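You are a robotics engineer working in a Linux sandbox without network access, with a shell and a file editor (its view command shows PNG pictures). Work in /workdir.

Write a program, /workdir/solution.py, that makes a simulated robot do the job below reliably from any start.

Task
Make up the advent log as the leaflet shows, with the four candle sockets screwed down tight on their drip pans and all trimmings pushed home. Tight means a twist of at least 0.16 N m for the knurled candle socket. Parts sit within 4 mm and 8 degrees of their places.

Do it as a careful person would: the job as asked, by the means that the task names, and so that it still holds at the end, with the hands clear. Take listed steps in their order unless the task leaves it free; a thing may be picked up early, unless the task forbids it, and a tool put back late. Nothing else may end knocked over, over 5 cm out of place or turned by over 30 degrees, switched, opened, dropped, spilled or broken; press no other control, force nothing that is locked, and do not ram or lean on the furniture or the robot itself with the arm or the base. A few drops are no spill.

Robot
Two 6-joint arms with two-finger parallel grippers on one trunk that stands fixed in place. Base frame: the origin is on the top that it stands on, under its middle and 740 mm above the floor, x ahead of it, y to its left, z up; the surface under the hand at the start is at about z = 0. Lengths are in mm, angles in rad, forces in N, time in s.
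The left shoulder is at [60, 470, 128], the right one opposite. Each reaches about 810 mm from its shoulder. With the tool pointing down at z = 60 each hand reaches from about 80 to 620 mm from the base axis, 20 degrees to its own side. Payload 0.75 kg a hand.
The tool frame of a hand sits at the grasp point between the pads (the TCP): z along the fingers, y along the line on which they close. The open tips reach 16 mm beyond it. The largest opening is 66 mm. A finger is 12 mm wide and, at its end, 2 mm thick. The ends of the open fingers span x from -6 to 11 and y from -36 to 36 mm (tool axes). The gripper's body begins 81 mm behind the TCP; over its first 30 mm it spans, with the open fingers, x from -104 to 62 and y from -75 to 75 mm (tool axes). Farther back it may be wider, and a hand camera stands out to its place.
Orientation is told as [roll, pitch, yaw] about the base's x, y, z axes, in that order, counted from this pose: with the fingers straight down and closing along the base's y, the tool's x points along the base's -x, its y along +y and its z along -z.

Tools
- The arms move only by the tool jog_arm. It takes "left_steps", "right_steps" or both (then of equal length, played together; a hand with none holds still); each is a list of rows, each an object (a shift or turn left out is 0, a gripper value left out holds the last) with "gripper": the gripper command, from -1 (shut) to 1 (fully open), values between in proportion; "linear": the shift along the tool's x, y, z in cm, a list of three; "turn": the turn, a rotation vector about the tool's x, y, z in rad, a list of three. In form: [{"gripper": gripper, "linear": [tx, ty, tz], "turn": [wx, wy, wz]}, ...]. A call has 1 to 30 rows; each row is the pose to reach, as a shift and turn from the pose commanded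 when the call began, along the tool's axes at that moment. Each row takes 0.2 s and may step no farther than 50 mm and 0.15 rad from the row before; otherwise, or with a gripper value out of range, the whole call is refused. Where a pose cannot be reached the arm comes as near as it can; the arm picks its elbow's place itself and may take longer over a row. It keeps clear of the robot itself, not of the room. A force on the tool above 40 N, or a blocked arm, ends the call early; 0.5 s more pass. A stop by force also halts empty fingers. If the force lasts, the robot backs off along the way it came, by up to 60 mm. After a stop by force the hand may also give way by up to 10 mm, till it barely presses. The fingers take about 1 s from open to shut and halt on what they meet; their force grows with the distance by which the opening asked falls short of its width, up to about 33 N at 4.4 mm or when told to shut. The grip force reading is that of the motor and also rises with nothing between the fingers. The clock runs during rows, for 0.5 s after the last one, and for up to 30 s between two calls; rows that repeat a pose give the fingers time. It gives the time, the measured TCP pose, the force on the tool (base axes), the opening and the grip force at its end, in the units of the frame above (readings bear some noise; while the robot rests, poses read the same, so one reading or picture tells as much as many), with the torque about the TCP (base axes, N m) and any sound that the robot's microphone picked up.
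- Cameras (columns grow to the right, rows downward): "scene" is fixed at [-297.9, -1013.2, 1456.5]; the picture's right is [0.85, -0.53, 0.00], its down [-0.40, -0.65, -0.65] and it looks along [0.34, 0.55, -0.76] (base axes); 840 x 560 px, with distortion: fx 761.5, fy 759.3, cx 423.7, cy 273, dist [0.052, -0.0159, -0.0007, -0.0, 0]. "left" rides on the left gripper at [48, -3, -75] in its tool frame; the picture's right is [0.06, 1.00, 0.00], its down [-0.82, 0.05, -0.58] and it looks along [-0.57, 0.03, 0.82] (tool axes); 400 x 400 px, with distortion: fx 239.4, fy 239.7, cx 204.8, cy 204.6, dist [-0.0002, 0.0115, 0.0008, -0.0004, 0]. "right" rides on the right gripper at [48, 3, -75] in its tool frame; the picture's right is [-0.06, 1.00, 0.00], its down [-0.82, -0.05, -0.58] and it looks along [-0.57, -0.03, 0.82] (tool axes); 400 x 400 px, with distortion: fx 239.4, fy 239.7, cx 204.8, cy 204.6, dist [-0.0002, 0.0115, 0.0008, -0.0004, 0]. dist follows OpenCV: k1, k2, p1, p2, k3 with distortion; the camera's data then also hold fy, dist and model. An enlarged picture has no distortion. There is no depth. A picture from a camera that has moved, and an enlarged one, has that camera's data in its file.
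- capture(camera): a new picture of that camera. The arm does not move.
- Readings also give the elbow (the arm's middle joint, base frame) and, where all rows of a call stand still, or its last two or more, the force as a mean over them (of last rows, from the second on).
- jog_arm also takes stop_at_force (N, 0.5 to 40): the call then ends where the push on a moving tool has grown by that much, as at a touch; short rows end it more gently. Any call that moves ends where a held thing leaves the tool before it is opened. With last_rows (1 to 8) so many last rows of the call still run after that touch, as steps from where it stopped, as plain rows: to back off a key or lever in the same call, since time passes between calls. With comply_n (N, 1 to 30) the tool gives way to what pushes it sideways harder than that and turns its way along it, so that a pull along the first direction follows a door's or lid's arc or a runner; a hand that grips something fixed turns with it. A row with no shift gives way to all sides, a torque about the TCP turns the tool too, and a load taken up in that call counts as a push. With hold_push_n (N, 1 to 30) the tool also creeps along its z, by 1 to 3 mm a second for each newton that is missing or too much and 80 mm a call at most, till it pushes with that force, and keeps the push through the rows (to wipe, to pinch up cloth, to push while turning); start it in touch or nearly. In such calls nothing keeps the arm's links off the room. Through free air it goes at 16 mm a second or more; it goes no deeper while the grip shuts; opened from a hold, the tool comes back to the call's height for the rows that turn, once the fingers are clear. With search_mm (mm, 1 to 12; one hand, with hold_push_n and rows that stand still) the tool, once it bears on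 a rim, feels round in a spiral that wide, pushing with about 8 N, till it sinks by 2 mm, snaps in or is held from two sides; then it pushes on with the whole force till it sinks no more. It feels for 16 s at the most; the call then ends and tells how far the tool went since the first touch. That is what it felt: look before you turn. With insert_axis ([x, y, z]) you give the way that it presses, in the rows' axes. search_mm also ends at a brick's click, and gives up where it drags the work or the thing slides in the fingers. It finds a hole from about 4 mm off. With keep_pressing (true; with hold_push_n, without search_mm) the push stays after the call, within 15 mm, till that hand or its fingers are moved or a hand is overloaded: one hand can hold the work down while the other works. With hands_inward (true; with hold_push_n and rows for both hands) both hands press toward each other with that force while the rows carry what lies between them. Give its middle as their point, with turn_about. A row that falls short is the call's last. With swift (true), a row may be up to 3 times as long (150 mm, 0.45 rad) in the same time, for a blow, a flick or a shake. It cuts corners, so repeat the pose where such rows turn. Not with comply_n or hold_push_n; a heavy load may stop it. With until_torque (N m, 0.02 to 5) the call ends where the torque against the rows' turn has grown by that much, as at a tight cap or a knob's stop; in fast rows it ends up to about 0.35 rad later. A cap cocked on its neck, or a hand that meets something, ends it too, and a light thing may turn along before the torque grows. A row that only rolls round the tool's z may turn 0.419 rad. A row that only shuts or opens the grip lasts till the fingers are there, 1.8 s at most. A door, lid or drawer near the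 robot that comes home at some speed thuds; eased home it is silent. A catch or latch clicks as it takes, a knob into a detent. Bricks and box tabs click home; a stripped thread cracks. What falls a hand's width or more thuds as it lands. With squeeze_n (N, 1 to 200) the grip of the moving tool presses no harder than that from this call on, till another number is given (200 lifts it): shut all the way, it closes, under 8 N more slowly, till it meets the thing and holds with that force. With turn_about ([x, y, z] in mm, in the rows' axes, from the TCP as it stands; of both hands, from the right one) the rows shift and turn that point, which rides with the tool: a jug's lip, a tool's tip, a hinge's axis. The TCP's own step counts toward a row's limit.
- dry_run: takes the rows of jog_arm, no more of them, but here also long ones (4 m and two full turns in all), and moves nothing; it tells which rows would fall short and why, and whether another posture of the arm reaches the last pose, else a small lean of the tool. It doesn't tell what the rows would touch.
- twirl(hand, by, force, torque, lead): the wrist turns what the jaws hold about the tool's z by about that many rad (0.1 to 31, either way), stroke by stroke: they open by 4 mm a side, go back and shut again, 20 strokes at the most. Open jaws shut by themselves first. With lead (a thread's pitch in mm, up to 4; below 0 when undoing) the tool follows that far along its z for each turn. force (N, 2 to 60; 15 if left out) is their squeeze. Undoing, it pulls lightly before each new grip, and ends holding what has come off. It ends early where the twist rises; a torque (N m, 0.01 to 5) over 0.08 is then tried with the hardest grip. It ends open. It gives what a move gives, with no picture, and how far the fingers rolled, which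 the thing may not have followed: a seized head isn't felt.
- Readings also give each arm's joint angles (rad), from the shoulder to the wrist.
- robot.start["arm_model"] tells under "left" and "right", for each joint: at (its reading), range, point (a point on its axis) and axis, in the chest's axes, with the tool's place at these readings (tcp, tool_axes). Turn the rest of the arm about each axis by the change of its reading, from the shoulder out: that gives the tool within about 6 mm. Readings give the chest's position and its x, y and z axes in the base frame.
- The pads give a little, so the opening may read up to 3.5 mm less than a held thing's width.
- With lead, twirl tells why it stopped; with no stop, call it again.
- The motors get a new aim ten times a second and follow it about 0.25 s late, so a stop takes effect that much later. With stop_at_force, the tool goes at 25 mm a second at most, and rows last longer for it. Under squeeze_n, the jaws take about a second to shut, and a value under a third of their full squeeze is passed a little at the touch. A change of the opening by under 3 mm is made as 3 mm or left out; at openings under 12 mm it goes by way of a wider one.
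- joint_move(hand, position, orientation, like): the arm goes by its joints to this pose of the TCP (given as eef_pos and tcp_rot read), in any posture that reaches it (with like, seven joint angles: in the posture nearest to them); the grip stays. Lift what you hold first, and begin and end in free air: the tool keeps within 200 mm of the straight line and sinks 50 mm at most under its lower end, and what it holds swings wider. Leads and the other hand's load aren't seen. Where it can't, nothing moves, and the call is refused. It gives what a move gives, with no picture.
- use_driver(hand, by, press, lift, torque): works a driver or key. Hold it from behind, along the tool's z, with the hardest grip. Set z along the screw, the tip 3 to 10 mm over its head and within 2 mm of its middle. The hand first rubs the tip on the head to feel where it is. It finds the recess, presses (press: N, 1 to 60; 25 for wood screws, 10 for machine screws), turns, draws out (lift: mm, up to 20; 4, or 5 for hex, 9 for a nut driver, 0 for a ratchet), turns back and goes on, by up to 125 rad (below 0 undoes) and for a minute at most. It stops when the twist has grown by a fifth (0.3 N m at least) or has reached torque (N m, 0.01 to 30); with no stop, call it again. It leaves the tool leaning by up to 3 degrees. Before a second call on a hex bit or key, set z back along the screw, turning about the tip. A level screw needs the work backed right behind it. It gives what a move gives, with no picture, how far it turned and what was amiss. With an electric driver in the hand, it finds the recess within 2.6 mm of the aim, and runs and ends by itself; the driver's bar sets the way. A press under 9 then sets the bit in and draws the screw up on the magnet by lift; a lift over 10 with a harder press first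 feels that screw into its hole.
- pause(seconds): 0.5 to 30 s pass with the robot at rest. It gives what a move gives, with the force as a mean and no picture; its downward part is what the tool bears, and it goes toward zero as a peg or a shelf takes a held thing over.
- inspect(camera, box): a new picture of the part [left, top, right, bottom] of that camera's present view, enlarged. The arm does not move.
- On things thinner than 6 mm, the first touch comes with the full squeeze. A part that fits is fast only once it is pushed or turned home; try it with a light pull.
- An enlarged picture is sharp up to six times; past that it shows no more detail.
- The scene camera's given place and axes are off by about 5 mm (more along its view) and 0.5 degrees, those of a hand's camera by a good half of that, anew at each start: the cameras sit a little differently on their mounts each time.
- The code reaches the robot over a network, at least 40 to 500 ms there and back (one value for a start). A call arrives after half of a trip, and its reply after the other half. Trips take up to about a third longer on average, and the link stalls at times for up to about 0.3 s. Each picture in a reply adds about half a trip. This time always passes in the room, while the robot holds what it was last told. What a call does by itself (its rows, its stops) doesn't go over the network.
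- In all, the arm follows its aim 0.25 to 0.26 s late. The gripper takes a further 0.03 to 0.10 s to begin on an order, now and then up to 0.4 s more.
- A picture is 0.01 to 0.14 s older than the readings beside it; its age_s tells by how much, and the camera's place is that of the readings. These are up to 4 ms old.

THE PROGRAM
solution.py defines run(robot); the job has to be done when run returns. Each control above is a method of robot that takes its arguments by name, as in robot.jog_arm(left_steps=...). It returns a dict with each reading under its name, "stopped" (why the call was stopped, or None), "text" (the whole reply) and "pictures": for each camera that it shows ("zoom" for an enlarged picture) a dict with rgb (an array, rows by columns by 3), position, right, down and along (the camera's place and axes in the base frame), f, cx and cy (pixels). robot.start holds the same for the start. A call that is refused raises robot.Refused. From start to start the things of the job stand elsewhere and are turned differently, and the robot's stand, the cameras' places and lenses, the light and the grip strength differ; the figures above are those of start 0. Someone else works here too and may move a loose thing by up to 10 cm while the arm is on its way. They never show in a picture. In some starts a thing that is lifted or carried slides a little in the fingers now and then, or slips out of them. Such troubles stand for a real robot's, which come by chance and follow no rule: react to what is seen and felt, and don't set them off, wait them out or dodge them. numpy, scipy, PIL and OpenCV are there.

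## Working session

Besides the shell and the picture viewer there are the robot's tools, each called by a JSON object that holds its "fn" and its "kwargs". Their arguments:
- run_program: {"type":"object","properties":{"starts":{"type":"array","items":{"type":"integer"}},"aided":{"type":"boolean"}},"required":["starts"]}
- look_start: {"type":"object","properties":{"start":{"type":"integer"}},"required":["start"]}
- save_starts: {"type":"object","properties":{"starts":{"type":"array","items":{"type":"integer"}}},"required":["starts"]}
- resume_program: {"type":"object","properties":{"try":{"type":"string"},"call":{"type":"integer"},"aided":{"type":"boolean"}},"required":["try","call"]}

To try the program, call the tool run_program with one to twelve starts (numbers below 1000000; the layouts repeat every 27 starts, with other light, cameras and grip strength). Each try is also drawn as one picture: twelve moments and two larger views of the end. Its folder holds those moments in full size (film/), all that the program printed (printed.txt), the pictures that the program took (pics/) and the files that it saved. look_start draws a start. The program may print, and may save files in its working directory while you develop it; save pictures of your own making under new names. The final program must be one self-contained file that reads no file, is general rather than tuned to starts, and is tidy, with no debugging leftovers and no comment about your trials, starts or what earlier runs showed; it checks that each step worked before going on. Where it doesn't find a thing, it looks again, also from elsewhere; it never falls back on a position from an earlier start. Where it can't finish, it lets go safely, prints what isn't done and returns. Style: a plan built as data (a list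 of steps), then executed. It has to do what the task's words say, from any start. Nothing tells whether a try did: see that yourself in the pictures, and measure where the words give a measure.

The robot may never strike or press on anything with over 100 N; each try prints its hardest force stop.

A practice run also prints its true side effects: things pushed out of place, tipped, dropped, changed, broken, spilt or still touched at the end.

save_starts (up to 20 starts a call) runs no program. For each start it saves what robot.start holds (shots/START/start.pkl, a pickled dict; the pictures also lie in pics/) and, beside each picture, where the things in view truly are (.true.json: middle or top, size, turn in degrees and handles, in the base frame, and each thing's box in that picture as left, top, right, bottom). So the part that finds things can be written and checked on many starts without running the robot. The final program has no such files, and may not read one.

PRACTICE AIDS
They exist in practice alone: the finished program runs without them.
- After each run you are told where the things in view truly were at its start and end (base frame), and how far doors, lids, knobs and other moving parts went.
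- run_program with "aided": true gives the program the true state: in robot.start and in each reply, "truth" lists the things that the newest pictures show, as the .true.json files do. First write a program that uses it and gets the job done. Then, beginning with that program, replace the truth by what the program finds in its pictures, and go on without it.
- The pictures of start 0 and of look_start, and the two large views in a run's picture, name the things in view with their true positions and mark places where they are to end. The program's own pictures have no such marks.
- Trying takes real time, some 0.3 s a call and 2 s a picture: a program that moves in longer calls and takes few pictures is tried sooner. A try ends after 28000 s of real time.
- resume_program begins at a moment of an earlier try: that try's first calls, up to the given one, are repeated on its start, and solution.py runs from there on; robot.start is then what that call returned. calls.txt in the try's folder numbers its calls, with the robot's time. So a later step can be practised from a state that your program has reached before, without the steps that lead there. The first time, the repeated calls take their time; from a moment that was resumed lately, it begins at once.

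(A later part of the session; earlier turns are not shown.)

```bash
cd /workdir && cp -r src bak/src7 && cat src/j_work.py
```

```text
# ------------------------------------------------------------------ working

HOVER = 9.0
ROUNDS, TRIES, PROBES, TURNS = 3, 9, 4, 10
PATIENCE = 5400
SEATED = {PAN: -7, SOCKET: -3}
TIGHT = 2.5
LIGHT_SQUEEZE = 10
PUSH = 25
TWIST = 0.28
PECKS = np.r_[np.zeros((1, 3)), 2.2 * dome([0], 6)[[0, 3, 1, 4, 2, 5]]]
SPIRAL = np.tile(dome([0], 8), (3, 1)) * np.minimum(2.6, 1 + np.arange(24) / 7)[:, None]
SWIVELS = rad([0, -12, 12, -26, 26, -42, 42]), rad(np.arange(60, 301, 15))
PADS = frame(position=(FINGER_MIDDLE, 0, 7))


def sits_well(arm, grasp):
    """Whether the held part still sits in the fingers about as it was taken."""
    kind = arm.held.kind
    meant, now = Part(kind, inverse(grasps_of(kind).tools[grasp])), Part(kind, arm.grip)
    x, y, z = now.middle - meant.middle
    aside, along, askew = (3.0, 4.5, 0.09) if kind is SOCKET else (7.0, 12.0, 0.25)
    say('  sits', now.middle - meant.middle, '%.1f' % np.degrees(angle_between(now.axis, meant.axis))) #dev
    return math.hypot(x, y) < aside and abs(z) < along and angle_between(now.axis, meant.axis) < askew


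class Worker(Looker):
    """Picks the parts and puts them in their places."""

    def fit_all(self, jobs):
        """Do jobs whose order is free, and come back to those that fail; gives those that are left.

        Parts that lie close beside the log go first, before others stand in their way.
        """
        for _ in range(ROUNDS):
            waiting, jobs = list(jobs), []
            while waiting:
                job = min(waiting, key=lambda job: min(map(self.world.elbow_room, self.world.loose(job[0])), default=np.inf))
                waiting.remove(job)
                if not self.fit_part(*job):
                    jobs.append(job)
        return jobs

    def look_over(self, jobs):
        """Look whether the parts of finished jobs are still in their places, and do those again whose parts are not."""
        self.robot.tag = 'look over' #dev
        middle, views = self.world.log[:3, 3] + Z * 40, []
        for arm in self.arms:
            self.park(arm.partner)
            views += self.look_down(arm, middle + np.outer((140, 40), Y * arm.side), Z - 0.5 * X)
        return self.fit_all([job for job in jobs if not self.is_done(views, *job)])

    def is_done(self, views, kind, x, y):
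        """Whether a job's part shows in its place in these pictures or, failing that, from close by."""
        goal = self.world.home(kind, x, y)
        part = min((part for part in self.world.parts if part.kind is kind), key=lambda part: norm(part.foot - goal.point))
        scenes = scenes_of(part.middle, views, self.world.solids(part))
        seen = fit(part, scenes, (5, 3, 2), (4, 4, 4, 0.05, 0.05, 0.2)) if scenes else part
        say(' over?', len(scenes), brief(seen), '%.2f' % (seen.quality / LEAST_QUALITY[kind]), seen.foot - goal.point); self.robot.note([s[0] for s in scenes[:1]], seen) #dev
        if seen.quality < 0.4 * LEAST_QUALITY[kind]:
            part.home = self.sight(part) and goal.holds(part, 6.0)
        return part.home

    def fit_part(self, kind, x, y):
        """Bring a part of this kind to its place on the log, in as many hops as it takes; tells whether it is there."""
        say('JOB', kind.name, x, y) #dev
        part, failed, fastened, mishap = None, [], False, False
        for _ in range(TRIES):
            if max(arm.reply["time_s"] for arm in self.arms) > PATIENCE:
                break
            try:
                if mishap:
                    mishap = False
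                    self.check_log()
                if part not in self.world.parts:
                    part, failed, fastened = self.choose(kind, self.world.home(kind, x, y)), [], False
                    if part is None:
                        return False
                if not self.sight(part):
                    self.check_log()
                    self.search(kind, part.middle)
                    continue
                goal = self.world.home(kind, x, y)
                say(' home?', part.foot + Z * part.bias - goal.point, 'tilt %.1f' % np.degrees(part.tilt)) if fastened else 0 #dev
                if fastened and goal.holds(part, 4.5) and abs(goal.misalignment(part)) < 0.1:
                    part.home, part.pose = True, shifted(part.pose, goal.point - part.foot)
                    return True
                if self.world.is_taken(goal, part):
                    return False
                hop, fastened = plan_hop(self.arms, self.world, part, goal, failed), False
                stroke = plan_stroke(self.arms, self.world, part) if not hop or hop.pick.cost > TIGHT else None
                if stroke:
                    say(' hop stroke', stroke.arm.name, stroke.shift) #dev
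                    self.push_out(part, stroke)
                elif hop:
                    say(' hop', hop.arm.name, 'pitch %.0f w %.0f cost %.1f+%.1f' % (np.degrees(grasps_of(kind).pitches[hop.grasp]), grasps_of(kind).widths[hop.grasp], hop.pick.cost, hop.place.cost), hop.site.point, hop.site.tilt, 'final' * hop.site.final) #dev
                    failed.append(hop)
                    fastened = self.make_hop(part, hop, hop.site.final and goal.holds(part, goal.entry - 3))
                    failed = [hop for hop in failed if hop.site.tilt]
                else:
                    say(' NO HOP') #dev
                    part.stuck += 1
                    return False
            except (Trouble, ValueError):
                say(' TROUBLE', last_error()) #dev
                self.recover()
                mishap = True
        return False

    def push_out(self, part, stroke):
        """Push a part along the table with the shut fingers, to where it can be taken."""
        arm = stroke.arm
        self.robot.tag = 'stroke ' + part.kind.name #dev
        self.park(arm.partner)
        arm.width = arm.fingers(0)
        self.come_to(arm, shifted(stroke.first, Z * 40), stroke.q)
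        arm.glide(stroke.first, step=4.0, free=False, stop_at_force=18)
        arm.glide(stroke.last, step=5.0, free=False, stop_at_force=25)
        part.pose = shifted(part.pose, stroke.shift)
        arm.withdraw(Z * 80, Z * 50, Z * 25)
        self.park(arm)
        arm.fingers(OPEN)

    def make_hop(self, part, hop, seated):
        """Take a part to a site and, if that is its last one, fasten it; tells whether that was done.

        What is seated already is not lifted. What has shifted in the fingers is only set down, to be taken anew.
        """
        arm, site, fastened = hop.arm, hop.site, False
        self.grasp(part, hop)
        if not seated:
            self.lift(arm)
            self.place(arm, site, hop.place)
        try:
            self.robot.tag = 'place ' + part.kind.name #dev
            if site.final and part.kind is PAN:
                fastened = True
            elif seated or (site.final and sits_well(arm, hop.grasp)):
                fastened = self.screw(arm) if part.kind is SOCKET else self.push_home(arm, site) or seated
        finally:
            self.let_go(arm, hop.place.opening)
            part.pose = shifted(hop.place.pose, site.point)
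        self.park(arm.partner)
        return fastened

    def choose(self, kind, goal):
        """The loose part of this kind that is best taken next, or None if there is none to be seen."""
        if not self.world.loose(kind):
            self.search(kind)
        return min(self.world.loose(kind), default=None, key=lambda part: (
            not goal.holds(part, 30.0), self.world.elbow_room(part), norm(part.middle - goal.point)))

    def grasp(self, part, hop):
        """Look at a part from just before it, and close the fingers on it."""
        arm, kind, grasps = hop.arm, part.kind, grasps_of(part.kind)
        self.robot.tag = 'pick ' + kind.name #dev
        planned = Part(kind, shifted(hop.pick.pose, Z * part.bias))
        tool, back = planned.pose @ grasps.tools[hop.grasp], frame(position=-Z * BACK_OFF)
        self.park(arm.partner)
        arm.fingers(hop.pick.opening)
        self.come_to(arm, tool @ back, hop.pick.q)
        view = arm.look(planned.middle, 60)
        scene = view, in_the_way(view, planned.middle, self.world.solids(part))
        seen = fit(planned, [scene], (7, 5, 3, 2, 1.5), (5, 5, 1.5, 1e-3, 1e-3, 0.05), 1.5, 0.2)
        say('  pre', seen.middle - planned.middle, 'q %.2f' % seen.quality, 'bias %.1f' % part.bias); self.robot.note([view], seen) #dev
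        if seen.quality < 0.6 * LEAST_QUALITY[kind]:
            raise Trouble(f"the {kind.name} is not where it was")
        tool = seen.pose @ grasps.tools[hop.grasp]
        arm.glide(tool @ frame(position=-Z * 22))
        arm.glide(tool, step=4.0, free=False, stop_at_force=18)
        miss = arm.pose[:3, 3] - tool[:3, 3]
        if norm(miss) > 12:
            raise Trouble(f"the fingers cannot get to the {kind.name}")
        arm.relax()
        arm.width = width = grasps.widths[hop.grasp]
        soft = kind is FLOWER and grasps.best[hop.grasp]
        gap = arm.fingers(0, LIGHT_SQUEEZE if soft else FULL_SQUEEZE)
        say('  grip miss', miss, 'gap', gap, 'of', width, 'F', arm.force) #dev
        if not (width - 6 if grasps.best[hop.grasp] and not soft else 0.4 * width) < gap < width + 5:
            raise Trouble(f"the fingers missed the {kind.name}")
        arm.held, arm.grip = part, inverse(arm.pose) @ seen.pose
        arm.grip[1, 3] = inverse(grasps.tools[hop.grasp])[1, 3]
        part.pose = arm.pose @ arm.grip

    def lift(self, arm):
        start = arm.pose
        arm.glide(shifted(start, Z * 26), step=4.0, free=False)
        say('  lifted', arm.pose[:3, 3] - start[:3, 3], 'gap', arm.gap, 'F', arm.force) #dev
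        arm.glide(shifted(start, Z * 65), free=False)
        self.feel(arm)

    def feel(self, arm):
        """Make sure by the opening that the part is still in the fingers."""
        if arm.gap < 0.3 * arm.width:
            name, arm.held = arm.held.kind.name, None
            raise Trouble(f"the {name} has slipped out of the fingers")

    def observe(self, arm, site):
        """Have the other hand look how the held part stands to the site; gives by how much that is news (mm)."""
        part = arm.held
        for _ in range(2):
            scenes, plays = self.held_scenes(arm, site)
            for swivels, least in zip(SWIVELS, (0.4, 1.0)):
                seen = self.fit_held(arm, scenes, plays, swivels)
                if seen.quality > least * LEAST_QUALITY[part.kind]:
                    if part.kind is CANDLE and part.foot[2] < site.mouth[2]:
                        seen.pose = shifted(seen.pose, seen.axis * ((part.foot - seen.foot) @ seen.axis))
                    say('  observe', brief(seen), 'foot change', seen.foot - part.foot, 'axis change %.1f' % np.degrees(angle_between(seen.axis, part.axis)), 'at', seen.foot - site.mouth); self.robot.note([s[0] for s in scenes], seen) #dev
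                    news = norm(seen.foot - part.foot) + 40 * angle_between(seen.axis, part.axis)
                    arm.grip, part.pose = inverse(arm.pose) @ seen.pose, seen.pose
                    return news
                say('  UNSEEN', brief(seen)); self.robot.note([s[0] for s in scenes], seen) #dev
        raise Trouble(f"the {part.kind.name} is not to be seen in the fingers")

    def held_scenes(self, arm, site):
        """Two pictures of the held part, set right by the marks on the log, each with what may hide the part,
        and how far they may be off."""
        part = arm.held
        self.robot.tag = 'observe ' + part.kind.name #dev
        arm.relax()
        marks = [part.middle] if part.kind is PAN else [site.mouth + Z * 3, site.mouth + Z * 14]
        elevations = (42, 33, 52, 25) if part.kind is PAN else (27, 20, 35, 44, 52)
        views = list(self.look_twice(arm.partner, site.mouth + Z * 20, elevations, 85, marks, [part], 210))
        change, plays = self.register(views, site.mouth)
        if site.mouth[2] > LOG_HEIGHT / 2:
            site.point = apply(change, site.point)
        part.pose = arm.pose @ arm.grip
        scenes = []
        for view in views:
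            view.pose = arm.pose @ inverse(view.partner) @ view.pose
            scenes.append((view, in_the_way(view, part.middle, self.obstacles(arm.partner, part))))
        self.feel(arm)
        return scenes, plays if site.mouth[2] > LOG_HEIGHT / 2 else 0.7

    def fit_held(self, arm, scenes, plays, swivels):
        """Fit the held part, which may have swivelled or slid between the pads."""
        held, axes, tries = arm.held, arm.pose[:3, :3], []
        for angle, slide in itertools.product(swivels, (0, -7, 7)):
            grip = PADS @ frame(turn(Y * angle)) @ inverse(PADS) @ arm.grip @ frame(position=Z * slide)
            guess = Part(held.kind, arm.pose @ grip)
            tries.append(fit(guess, scenes, (6, 4, 3, 2), (5, 2, 5, 0.07, 0.15, 0.07), 2.0, plays, axes))
        best = max(tries, key=lambda part: part.score - 5 * min(angle_between(part.axis, held.axis), 1.0)
                   - 0.15 * norm(part.middle - held.middle))
        return fit(best, scenes, (2, 1.5, 1.2, 1.2), (3, 2, 3, 0.04, 0.06, 0.04), 1.0, plays, axes)

    def place(self, arm, site, stance):
        """Bring the held part over a site and lower it until it is seen to have gone in."""
        def tool(height, aside=0.0):
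            """The tool's pose with the part's foot so high over the mouth."""
            return shifted(stance.pose, site.mouth + Z * height + aside) @ inverse(arm.grip)

        part = arm.held
        self.come_to(arm, tool(HOVER + 5), stance.q)
        self.feel(arm)
        if site.tilt:
            arm.glide(tool(-3), step=2.0, free=False)
            return
        for _ in range(PROBES):
            for _ in range(4):
                news = self.observe(arm, site)
                if not self.has_room(arm, tool(-site.entry), tool(HOVER + 10)):
                    self.take_new_stance(arm, site, stance)
                    self.come_to(arm, tool(HOVER + 5), stance.q)
                elif news > 8:
                    arm.glide(tool(HOVER + 10), tool(HOVER))
                else:
                    break
            self.robot.tag = 'place ' + part.kind.name #dev
            if not site.entry:
                self.line_up(arm, site, tool, 0.0, 3.0)
                arm.glide(tool(-3), step=1.5, free=False)
                return
            self.probe(arm, site, tool)
            self.observe(arm, site)
            x, y, z = part.foot - site.mouth
            if part.kind in TRIMMINGS and math.hypot(x, y) < 4 and -5 <= z < -2.5:
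                arm.glide(*[tool(height, np.array([x, y, 0])) for height in (z, -11)], step=1.5, free=False)
                say('  deeper on', part.foot - site.mouth, 'F', arm.force, 'gap', arm.gap) #dev
                self.observe(arm, site)
                x, y, z = part.foot - site.mouth
            if math.hypot(x, y) < (6 if part.kind in TRIMMINGS else 3) and z < SEATED.get(part.kind, -5):
                return
            arm.glide(shifted(arm.pose, Z * (HOVER + 3 - z)), step=3.0, free=False)
        raise Trouble(f"the {part.kind.name} finds no way in")

    def has_room(self, arm, *tools):
        q = arm.chain.solve(np.array(tools), arm.true_angles())
        return arm.chain.within_limits(q, 0.03).all() and room_for(arm, q, self.world.solids(arm.held)).min() > -3

    def take_new_stance(self, arm, site, stance):
        """Rise, and change a stance for one that suits the way in which the part has come to sit in the fingers."""
        found = stance_as_held(arm, site, self.world.solids(arm.held))
        say('  new stance', found and found[0]) #dev
        if found is None:
            raise Trouble(f"the {arm.held.kind.name} sits too askew in the fingers")
        stance.q, stance.pose = found
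        arm.withdraw(Z * 45, Z * 25)

    def line_up(self, arm, site, tool, aside, slack=0.8):
        """Come down to just above the mouth, again and again until the soft joints stop in the right place."""
        for _ in range(5):
            arm.glide(tool(HOVER + 4, aside), tool(3.0, aside), step=3.0)
            say('  over', arm.held.foot - site.mouth - aside) #dev
            if norm((arm.held.foot - site.mouth - aside)[:2]) < slack:
                return

    def probe(self, arm, site, tool):
        """Feel for the way in, until the part sinks.

        A pin is set down at one point after another, since rubbing would turn it in the fingers; the others rub round.
        """
        def has_sunk():
            x, y, z = part.foot - site.mouth
            say('  probe', part.foot - site.mouth, 'F', arm.force, 'gap', arm.gap) #dev
            if z < (-2 if part.kind in TRIMMINGS else -3):
                arm.glide(tool(-8 if part.kind is SOCKET else -10, np.array([x, y, 0])), step=1.5, free=False)
                say('  deeper', part.foot - site.mouth, 'F', arm.force, 'gap', arm.gap) #dev
            self.feel(arm)
            return (part.foot - site.mouth)[2] < SEATED.get(part.kind, -5) - 1.5

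        part = arm.held
        for aside in PECKS[:None if part.kind in TRIMMINGS else 1]:
            if aside.any():
                arm.glide(shifted(arm.pose, Z * 8), step=3.0, free=False)
            self.line_up(arm, site, tool, aside)
            arm.glide(tool(-5, aside), step=1.2, free=False)
            if has_sunk():
                return
        for arc in np.split(SPIRAL, 6) if part.kind not in TRIMMINGS else []:
            arm.glide(*[tool(-5, aside) for aside in arc], step=1.2, free=False)
            if has_sunk():
                return

    def push_home(self, arm, site):
        """Push the held part down, harder and harder, until it sinks no more; tells whether it bore a firm push."""
        part, force, borne = arm.held, 8, 0.0
        if part.kind is FLOWER:
            arm.fingers(0)
        upright = turn(Z * site.misalignment(part)) @ turn_onto(part.axis, Z) @ part.pose[:3, :3]
        x, y, _ = part.foot + part.axis * max(site.mouth[2] - part.foot[2], 0)
        for _ in range(10):
            start = part.foot.copy()
            try:
                arm.press(frame(upright, (x, y, start[2] - 3)) @ inverse(arm.grip), start, force)
            except Trouble:
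                say('  press stopped', extra(arm.reply)) #dev
                if force < PUSH / 2:
                    raise
                return True
            sunk, borne = (start - part.foot)[2], max(borne, arm.force[2])
            say('  press', force, part.foot - site.point, 'F', arm.force, 'gap', arm.gap, 'click' * ('click' in arm.reply['text'])) #dev
            if (sunk < 1 and arm.force[2] > PUSH - 3) or norm(arm.force) > 30 or (part.foot - site.point)[2] < -3:
                break
            force += np.clip(PUSH - arm.force[2], -3, 7) * (sunk < 3)
        return borne > PUSH / 2

    def screw(self, arm):
        """Run a socket down its thread, stroke by stroke, until it takes the twist."""
        arm.relax()
        self.park(arm.partner)
        low, high, stops = arm.chain.low[5] + 0.3, arm.chain.high[5] - 0.8, 0
        p0 = arm.pose[:3, 3] #dev
        for _ in range(TURNS):
            if not arm.roll_to(high, 0.12, until_torque=0.1):
                twist, stops = self.tighten(arm), stops + 1
                if twist > TWIST - 0.03 * stops:
                    return True
            say('  stroke', 'T %.2f' % arm.twist, arm.pose[:3, 3] - p0, 'gap', arm.gap) #dev
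            if stops > 3:
                break
            arm.fingers(arm.width + 10)
            arm.roll_to(low)
            if abs(arm.fingers(0) - arm.width) > 5:
                raise Trouble("the fingers have lost the socket")
        raise Trouble("the socket does not get tight")

    def tighten(self, arm):
        """Turn on in small steps until the twist is reached or the pads roll off; gives the highest twist."""
        start, twists = arm.pose[:3, 3], [0.0, 0.0]
        for _ in range(12):
            arm.roll_to(arm.aim[5] + 0.02)
            twists.append(arm.twist)
            twist = np.convolve(twists, np.ones(3) / 3).max()
            if twist > TWIST or norm(arm.pose[:3, 3] - start) > 2.5:
                break
        say('  tighten', np.array(twists[2:]) * 100, arm.pose[:3, 3] - start, 'gap', arm.gap, 'CRACK' * ('crack' in arm.reply['text'])) #dev
        arm.relax()
        return twist

    def let_go(self, arm, opening):
        arm.relax()
        arm.held = None
        arm.fingers(opening)
        back = -arm.pose[:3, 2] * BACK_OFF
        arm.withdraw(back, (back + Z * BACK_OFF) / 2, Z * BACK_OFF, back / 2, Z * BACK_OFF / 2)

    def put_down(self, arm):
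        """Lay what an arm holds on a free spot of the table, as low as the grip lets it."""
        part, solids = arm.held, self.obstacles(arm)
        arm.withdraw(Z * 40, Z * 20)
        leans = frame(turn(np.outer(rad([0, -20, 20, -35, 35, -50, 50]), Y)) @ DOWN)
        tools = (SPINS[::2, None] @ leans).reshape(-1, 4, 4)
        balls = np.r_[hand_balls(arm.gap + 14), load_of(arm)]
        lowest = (apply(tools, balls[:, :3])[..., 2] - balls[:, 3]).min(1)
        middles = apply(tools @ arm.grip, part.kind.middle)
        spots = np.array([[x, y, 0] for x in (180, 220) for y in range(-160, 201, 40)], float)
        shifts = spots[:, None] - middles * (1, 1, 0) + np.outer(1 - lowest, Z)
        tools = shifted(tools, shifts).reshape(-1, 4, 4)
        index, q = solve_all(arm, tools, 0.2)
        cost = apply(tools[index] @ arm.grip, part.kind.middle)[:, 2] / 10 + awkwardness(q)
        best = first_clear(arm, q, cost, [solid for solid in solids if solid is not TABLE], 25, load=load_of(arm))
        if best is not None:
            self.come_to(arm, shifted(tools[index[best]], Z * 15), q[best])
            arm.glide(shifted(tools[index[best]], -Z * 2), step=3.0, free=False)
        self.let_go(arm, min(OPEN, arm.gap + 14))

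    def recover(self):
        """After a mishap: empty the hands gently and take them out of the way."""
        for arm in sorted(self.arms, key=lambda arm: arm.pose[2, 3] < 200 and arm.gap < OPEN - 3):
            try:
                if arm.held:
                    self.put_down(arm)
                elif arm.pose[2, 3] < 200 and arm.gap < OPEN - 3:
                    self.let_go(arm, min(OPEN, max(arm.gap, arm.width) + 14))
                self.park(arm)
                arm.fingers(OPEN)
            except Trouble:
                say(' RECOVER', last_error()) #dev
                continue
```

```bash
cd /workdir && cat src/f_motion.py; cat src/c_arm.py
```

```text
# ------------------------------------------------------------------- moving

TABLE = block((-400, -900, -100), (1100, 900, 0))
FIXTURES = [TABLE, Solid(rings([(0, 56), (700, 56)], 8)), block((745, -900, 0), (1100, 900, 900))] + [
    Solid(rings(profile, 12) + (60, 470 * side, 0)) for side in SIDES.values()
    for profile in ([(0, 117), (86, 117)], [(86, 66), (170, 66)])]

# The robot itself keeps its hands out of these zones round the arms' feet.
KEEP_OUT = [Solid(rings([(0, 128), (88, 128)], 24) + (50, 470 * side, 0)) for side in SIDES.values()]


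def arm_solids(arm):
    """The forearm, hand and fingers of an arm as it stands."""
    tool, places, axes = arm.chain.forward(arm.true_angles())
    forearm = FOREARM.at(frame(turn_onto(Z, axes[3]), places[2]))
    return [forearm] + [solid.at(tool) for solid in BODY] + finger_solids(tool, arm.gap)


def room_for(arm, q, solids, gap=None, load=None, limit=30.0):
    """The clearance of the arm, its hand and the balls of a load, at each set of joint angles."""
    tool, places, _ = arm.chain.forward(np.atleast_2d(q))
    balls = hand_balls(arm.gap if gap is None else gap)
    if load is not None:
        balls = np.concatenate([balls, load])
    t = np.linspace(0, 1, 8)[:, None]
    points = np.concatenate([apply(tool, balls[:, :3]), places[:, 2:3] * (1 - t) + places[:, 4:5] * t], 1)
    return clearance(points, np.r_[balls[:, 3], np.full(8, 34.0)], solids, limit)


def solve_all(arm, tools, spare=0.1):
    """Joint angles for each tool pose, in both wrist postures: (index of the pose, angles)."""
    both = [arm.chain.solve(tools, np.full(6, roll)) for roll in (0, np.pi)]
    q, index = np.concatenate(both), np.tile(np.arange(len(tools)), 2)
    good = arm.chain.within_limits(q, spare) & (q[:, 2] > 0.4) & (np.abs(q[:, 4]) > 0.25) & (np.abs(q[:, 3]) < 2.0)
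    return index[good], q[good]


def effort(a, b):
    return np.abs(a - b) @ (1.0, 1.0, 0.7, 0.6, 0.4, 0.25)


def clear_swing(arm, a, b, solids, load, needed):
    """Whether the joints can go straight from a to b with the room that is needed at each posture."""
    q = np.linspace(a, b, 3 + int(25 * effort(a, b)))
    return all(np.all(room_for(arm, some, solids, load=load, limit=21.0) >= needed(some))
               for some in (q[1::3], np.delete(q, np.s_[1::3], 0)))


def stages(arm, a, b):
    """A swing, split into stages on which the tool neither strays nor sags much."""
    points = arm.chain.tool(np.linspace(a, b, 15))[:, :3, 3]
    stray = norm(points - np.linspace(points[0], points[-1], 15)).max()
    if stray < 150 and points[:, 2].min() > points[[0, -1], 2].min() - 35:
        return [b]
    return stages(arm, a, (a + b) / 2) + stages(arm, (a + b) / 2, b)


def refuges(arm, q):
    """Postures near q through which an arm may get out of a tight spot."""
    tool = arm.chain.tool(q)
    inward = unit((arm.chain.shoulder - tool[:3, 3]) * (1, 1, 0))
    across = np.cross(Z, inward)
    ways = unit([Z, Z + inward, inward, inward + across, inward - across, across + 0.3 * Z, 0.3 * Z - across,
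                 -tool[:3, 2], -(tool @ arm.mount)[:3, 2]])
    moved = arm.chain.solve(shifted(tool, np.r_[50 * ways, 130 * ways]), q)
    return np.r_[moved, [q - rad([0, 25, 0, 0, 0, 0]), [q[0], -0.5, 1.7, *q[3:]], [q[0], -0.5, 1.7, 0, 1.6, q[5]]]]


def route(arm, goal, solids, load=None):
    """Joint-space way points to the goal that keep clear of everything."""
    start = arm.true_angles()
    nodes = np.r_[refuges(arm, start), refuges(arm, goal)]
    nodes = np.r_[[start, goal], nodes[arm.chain.within_limits(nodes, 0.06)]]
    room = room_for(arm, nodes, solids, load=load)
    for wish, rise in ((20.0, 80.0), (14.0, 40.0), (10.0, 15.0)):
        def needed(q):
            """Less room than is wished for will do only near an end that has no more."""
            return np.minimum(wish, (room[:2] - 2.0 + rise * effort(q[:, None], nodes[:2])).min(1))

        costs = (0.3 + effort(nodes[:, None], nodes)) * np.outer(*[room >= needed(nodes)] * 2)
        checked = set()
        while True:
            lengths, before = dijkstra(costs, indices=1, return_predecessors=True)
            if np.isinf(lengths[0]):
                break
            way = [0]
            while way[-1] != 1:
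                way.append(before[way[-1]])
            for a, b in set(zip(way, way[1:])) - checked:
                if not clear_swing(arm, nodes[a], nodes[b], solids, load, needed):
                    costs[a, b] = costs[b, a] = 0
                    break
                checked.add((a, b))
            else:
                return [stage for a, b in zip(way, way[1:]) for stage in stages(arm, nodes[a], nodes[b])]
    raise Trouble(f"no clear way for the {arm.name} arm")


def viewpoints(arm, target, directions, distances, solids, marks=None):
    """Joint angles from which the hand's camera sees the target, and the camera's places."""
    eyes = (target + np.asarray(directions)[:, None] * np.asarray(distances, float)[:, None]).reshape(-1, 3)
    for mark in [target] if marks is None else marks:
        if len(eyes):
            eyes = eyes[~hidden(mark, eyes, [solid for solid in solids if solid.distance(mark) > 0])]
    rolls = turn(np.outer(np.arange(8) * np.pi / 4, Z))
    along = unit(target - eyes)
    cameras = camera_pose(eyes, target, np.cross(along, np.cross(along, [0.02, 0.01, 1.0])))
    cameras = (cameras[:, None] @ frame(rolls @ turn(X * -0.22))).reshape(-1, 4, 4)
    index, q = solve_all(arm, cameras @ inverse(arm.mount))
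    return q, cameras[index, :3, 3]


def first_clear(arm, q, cost, solids, least, **options):
    """The index of the cheapest joint angles that leave enough room, or None."""
    order = np.argsort(cost)
    for begin in range(0, len(order), 60):
        batch = order[begin:begin + 60]
        good = room_for(arm, q[batch], solids, limit=least + 1.0, **options) >= least
        if good.any():
            return batch[good.argmax()]
    return None


def dome(elevations, count=16):
    """Unit vectors all round, at these elevations (degrees)."""
    azimuth, elevation = np.meshgrid(np.arange(count) * 2 * np.pi / count, rad(elevations))
    return np.stack([np.cos(azimuth) * np.cos(elevation), np.sin(azimuth) * np.cos(elevation),
                     np.sin(elevation)], -1).reshape(-1, 3)


def load_of(arm):
    """The corners of what an arm holds, as balls in its tool's axes."""
    return None if arm.held is None else np.pad(apply(arm.grip, arm.held.kind.corners), ((0, 0), (0, 1)))

# --------------------------------------------------------------------- arms

OPEN = 66.0
STRETCHED = 0.7
FULL_SQUEEZE = 200
USUAL_ANGLES = np.array([0, 0.2, 1.4, 0, 1.4, 0])
STIFFNESS = np.array([140.0, 220, 300, 70, 40, 10])


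class Arm:
    """A soft arm. Poses are true ones: joint errors and friction are taken out here.

    `q` holds the joint readings and `aim` the angles last commanded.
    """

    def __init__(self, robot, name):
        self.robot, self.name, self.side = robot, name, SIDES[name]
        self.told, self.chain = Chain(name, robot.start), Chain(name, robot.start)
        self.zero, self.flex, self.gain = np.zeros((3, 6))
        self.partner = self.held = self.grip = None
        self.width = 0.0
        self.read(robot.start)
        self.aim = self.q.copy()
        self.learnt = np.zeros((2, 6))
        picture = robot.start["pictures"][name]
        self.lens = picture["f"], picture["cx"], picture["cy"], picture["rgb"].shape[0]
        self.told_mount = frame(turn(Z * -0.06 * self.side) @ turn(Y * -0.6126) @ turn(Z * np.pi / 2),
                                (47.7, -2.8 * self.side, -75.0))
        self.mount = self.told_mount.copy()
        self.grey = np.array([0.1, 0.1])

    def read(self, reply):
        joints = self.chain.from_reading(reply[self.name + "_joint angles"])
        facing = Rotation.from_euler("xyz", reply[self.name + "_tcp_rot"]).as_matrix() @ DOWN
        self.q = self.agreed(joints, frame(facing, reply[self.name + "_eef_pos"]), 0.5)
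        self.gap = reply[self.name + "_finger_gap"]
        self.force = np.array(reply[self.name + "_wrist_force"])
        self.torque = np.array(reply[self.name + "_ft_torque"])
        self.reply = reply
        if self.held:
            self.held.pose = self.pose @ self.grip

    def call(self, control, **arguments):
        try:
            reply = getattr(self.robot, control)(**arguments)
        except self.robot.Refused as why:
            raise Trouble(f"the {self.name} arm refused {control}: {why}") from None
        self.read(reply)
        if self.partner:
            self.partner.read(reply)

    def agreed(self, q, tool, weight):
        """Joint readings, bettered by a reading of the tool's pose."""
        change = self.told.solve(tool, q) - q
        return q + weight * change if np.all(np.abs(change) < rad(1.0)) else q

    def true_angles(self, q=None):
        q = self.q if q is None else q
        return q + self.error(q)

    def read_angles(self, true):
        return true - self.error(true - self.zero)

    def error(self, q):
        return self.zero + self.gain * (q - USUAL_ANGLES) + self.flex * self.told.load(q)

    @property
    def pose(self):
        return self.chain.tool(self.true_angles())

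    @property
    def camera(self):
        return self.pose @ self.mount

    def lead(self, q, heading):
        """How far the aim must lie from q for joints that slide that way (-1 to 1)."""
        load = self.chain.load(q)[..., 1, None]
        shoulder = np.eye(6)[1]
        rising = rad([0.19, 0.35, 0.10, 0.20, 0.20, 0.22] - 0.09 * load * shoulder) + self.learnt[0]
        falling = rad([-0.19, -0.70, -0.86, -0.15, -0.35, -0.22] - 0.285 * load * shoulder) + self.learnt[1]
        return (rising + falling) / 2 + heading * (rising - falling) / 2

    def learn(self, heading):
        """Take each joint's friction from where a free move has just left it."""
        surprise = np.clip(self.aim - self.q - self.lead(self.q, heading), -rad(0.3), rad(0.3))
        self.learnt += 0.45 * surprise * np.array([heading > 0, heading < 0])
        self.learnt = np.clip(self.learnt, -rad(0.6), rad(0.6))

    def swing(self, true):
        """Go by the joints to these true angles, through free air.

        Where that is refused, or an arm at full stretch reads its own friction as a force, go on row by row.
        """
        goal = self.read_angles(true)
        aim = goal + self.lead(goal, np.clip((goal - self.q) / rad(0.5), -1, 1))
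        tool = self.told.tool(aim)
        try:
            self.call("joint_move", hand=self.name, position=tool[:3, 3].tolist(),
                      orientation=Rotation.from_matrix(tool[:3, :3] @ DOWN).as_euler("xyz").tolist(),
                      like=self.chain.to_reading(aim).tolist())
        except Trouble:
            pass
        else:
            self.aim = aim
            if not (self.q[2] < STRETCHED and "force" in (self.reply["stopped"] or "")):
                self.check()
                return
            self.resync()
        self.command(list(np.linspace(self.aim, aim, 3 + int(14 * np.abs(aim - self.aim).max()))[1:]))

    def check(self):
        """Make sure that the last move went as it was told."""
        stopped = self.reply["stopped"]
        if stopped and "left the tool" in stopped:
            self.held = None
        if stopped or np.abs(self.q - self.aim).max() > rad(12):
            self.resync()
            raise Trouble(f"the {self.name} arm {stopped or 'did not follow'}")

    def resync(self):
        """Reckon the aim anew after a call that has changed it by itself."""
        self.aim = self.q + self.lead(self.q, 0)

    def command(self, aims, **options):
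        """Run through these commanded joint angles, one a row, or more rows where the step is long."""
        if not np.isfinite(aims).all():
            raise Trouble(f"the {self.name} arm cannot reach there")
        while aims:
            tools = [self.told.tool(self.aim)]
            while aims and len(tools) <= 30:
                step = inverse(tools[-1]) @ self.told.tool(aims[0])
                share = 1 / max(1.0, norm(step[:3, 3]) / 35, norm(turn_vector(step[:3, :3])) / 0.12)
                self.aim = aims.pop(0) if share == 1 else self.aim + share * (aims[0] - self.aim)
                tools.append(self.told.tool(self.aim))
            self.jog([{"linear": (step[:3, 3] / 10).tolist(), "turn": turn_vector(step[:3, :3]).tolist()}
                      for step in inverse(tools[0]) @ np.array(tools[1:])], **options)
            self.check()

    def jog(self, rows, **options):
        self.call("jog_arm", **{self.name + "_steps": rows}, **options)

    def path(self, *targets, step=12.0):
        """Joint readings along the straight ways from pose to pose, or None if the arm cannot follow them."""
        poses = [self.pose]
        for target in targets:
            length = norm(target[:3, 3] - poses[-1][:3, 3])
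            swivel = norm(turn_vector(target[:3, :3] @ poses[-1][:3, :3].T))
            count = max(1, math.ceil(length / step), math.ceil(swivel / 0.07))
            poses += list(between(poses[-1], target, np.arange(1, count + 1) / count))
        path = [self.true_angles()]
        for pose in poses[1:]:
            path.append(self.chain.solve(pose, path[-1]))
        path = self.read_angles(np.array(path))
        if self.chain.within_limits(path[1:], 0.0).all() and np.abs(np.diff(path, axis=0)).max() < 0.6:
            return path
        return None

    def glide(self, *targets, step=12.0, free=True, **options):
        """Go straight from pose to pose in rows of `step` mm, with the friction made up for."""
        path = self.path(*targets, step=step)
        if path is None:
            raise Trouble(f"the {self.name} arm cannot reach there")
        aims, aim, at, heading = [], self.aim, path[0], np.zeros(6)
        for goal in path[1:]:
            moving = np.abs(goal - at) > rad(0.06)
            heading = np.where(moving, np.sign(goal - at), heading)
            aim = np.where(moving, goal + self.lead(goal, heading), aim)
            at = np.where(moving, goal, at)
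            aims.append(aim)
        self.command(aims + aims[-1:], **options)
        if free:
            self.learn(heading)

    def withdraw(self, *shifts):
        """Move off by the first of these shifts that the arm can make."""
        for shift in shifts:
            if self.path(shifted(self.pose, shift), step=6.0) is not None:
                self.glide(shifted(self.pose, shift), step=6.0, free=False)
                return

    def roll_to(self, angle, step=0.4, **options):
        """Turn the wrist alone; tells whether it got there without a stop on torque."""
        while abs(angle - self.aim[5]) > 1e-6:
            by = np.clip(angle - self.aim[5], -29 * step, 29 * step)
            self.aim = self.aim + by * np.eye(6)[5]
            self.jog([{"turn": [0, 0, float(t)]} for t in np.linspace(0, by, 2 + int(abs(by) / step))[1:]], **options)
            if self.reply["stopped"] and options:
                say('  roll stop', extra(self.reply), 'aim-q', np.degrees(self.aim - self.q), 'lead', np.degrees(self.lead(self.q, 0))) #dev
                self.resync()
                return False
            self.check()
        return True

    @property
    def twist(self):
        """The torque against a turn of the wrist (N m)."""
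        return -self.torque @ self.told.tool(self.q)[:3, 2]

    def relax(self):
        """Aim where the joints are in balance, so that they neither creep nor press."""
        self.command([self.q + self.lead(self.q, 0)])

    def press(self, pose, point, force):
        """Aim at a pose, and lean on it with a force straight down through a point."""
        true = self.chain.solve(pose, self.true_angles())
        _, places, axes = self.chain.forward(true)
        q = self.read_angles(true)
        aim = q + self.lead(q, 0) - np.cross(axes, point - places)[:, 2] * force / 1000 / STIFFNESS
        self.command([(self.aim + aim) / 2] + [aim] * 3)

    def fingers(self, gap, squeeze=FULL_SQUEEZE):
        """Set the opening (mm); gives the opening that is reached."""
        self.jog([{"gripper": float(np.clip(2 * gap / OPEN - 1, -1, 1))}], squeeze_n=squeeze)
        return self.gap

    def look(self, point=None, radius=0.0):
        """A picture of the whole view, or enlarged about a ball of this radius."""
        f, cx, cy, size = self.lens
        box = [0, 0, size, size]
        if point is not None:
            x, y, depth = apply(inverse(self.camera), point)
            half = int(np.clip(f * radius / max(depth, 1) * (1 + (x * x + y * y) / depth ** 2) ** 0.5, 45, size / 2))
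            u, v = (int(np.clip(c + f * t / max(depth, 1), half, size - half)) for c, t in ((cx, x), (cy, y)))
            box = [u - half, v - half, u + half, v + half]
        picture = self.robot.inspect(camera=self.name, box=box)["pictures"]["zoom"]
        return View(picture, self)


def given_camera(picture):
    u, _, vt = np.linalg.svd(np.stack([picture["right"], picture["down"], picture["along"]], 1))
    return frame(u @ vt, picture["position"])


class View:
    """A picture from a hand camera, with the joint readings at which it was taken."""

    def __init__(self, picture, arm):
        self.rgb = np.asarray(picture["rgb"])
        self.f, self.centre = picture["f"], np.array([picture["cx"], picture["cy"]]) - 0.5
        self.arm, self.gap, self.maps = arm, arm.gap, None
        self.q = arm.agreed(arm.q, given_camera(picture) @ inverse(arm.told_mount), 1.0)
        self.place()

    def place(self):
        self.tool = self.arm.chain.tool(self.arm.true_angles(self.q))
        self.pose = self.tool @ self.arm.mount

    def project(self, points):
        local = (np.asarray(points, float) - self.pose[:3, 3]) @ self.pose[:3, :3]
        return self.centre + self.f * local[..., :2] / np.maximum(local[..., 2:], 1.0)

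    def rays(self, pixels):
        plane = (np.asarray(pixels, float) - self.centre) / self.f
        return unit(np.concatenate([plane, np.ones_like(plane[..., :1])], -1)) @ self.pose[:3, :3].T

    def on_level(self, pixels, height):
        rays, eye = self.rays(pixels), self.pose[:3, 3]
        return eye + rays * (height - eye[2]) / np.minimum(rays[..., 2:], -1e-3)
```

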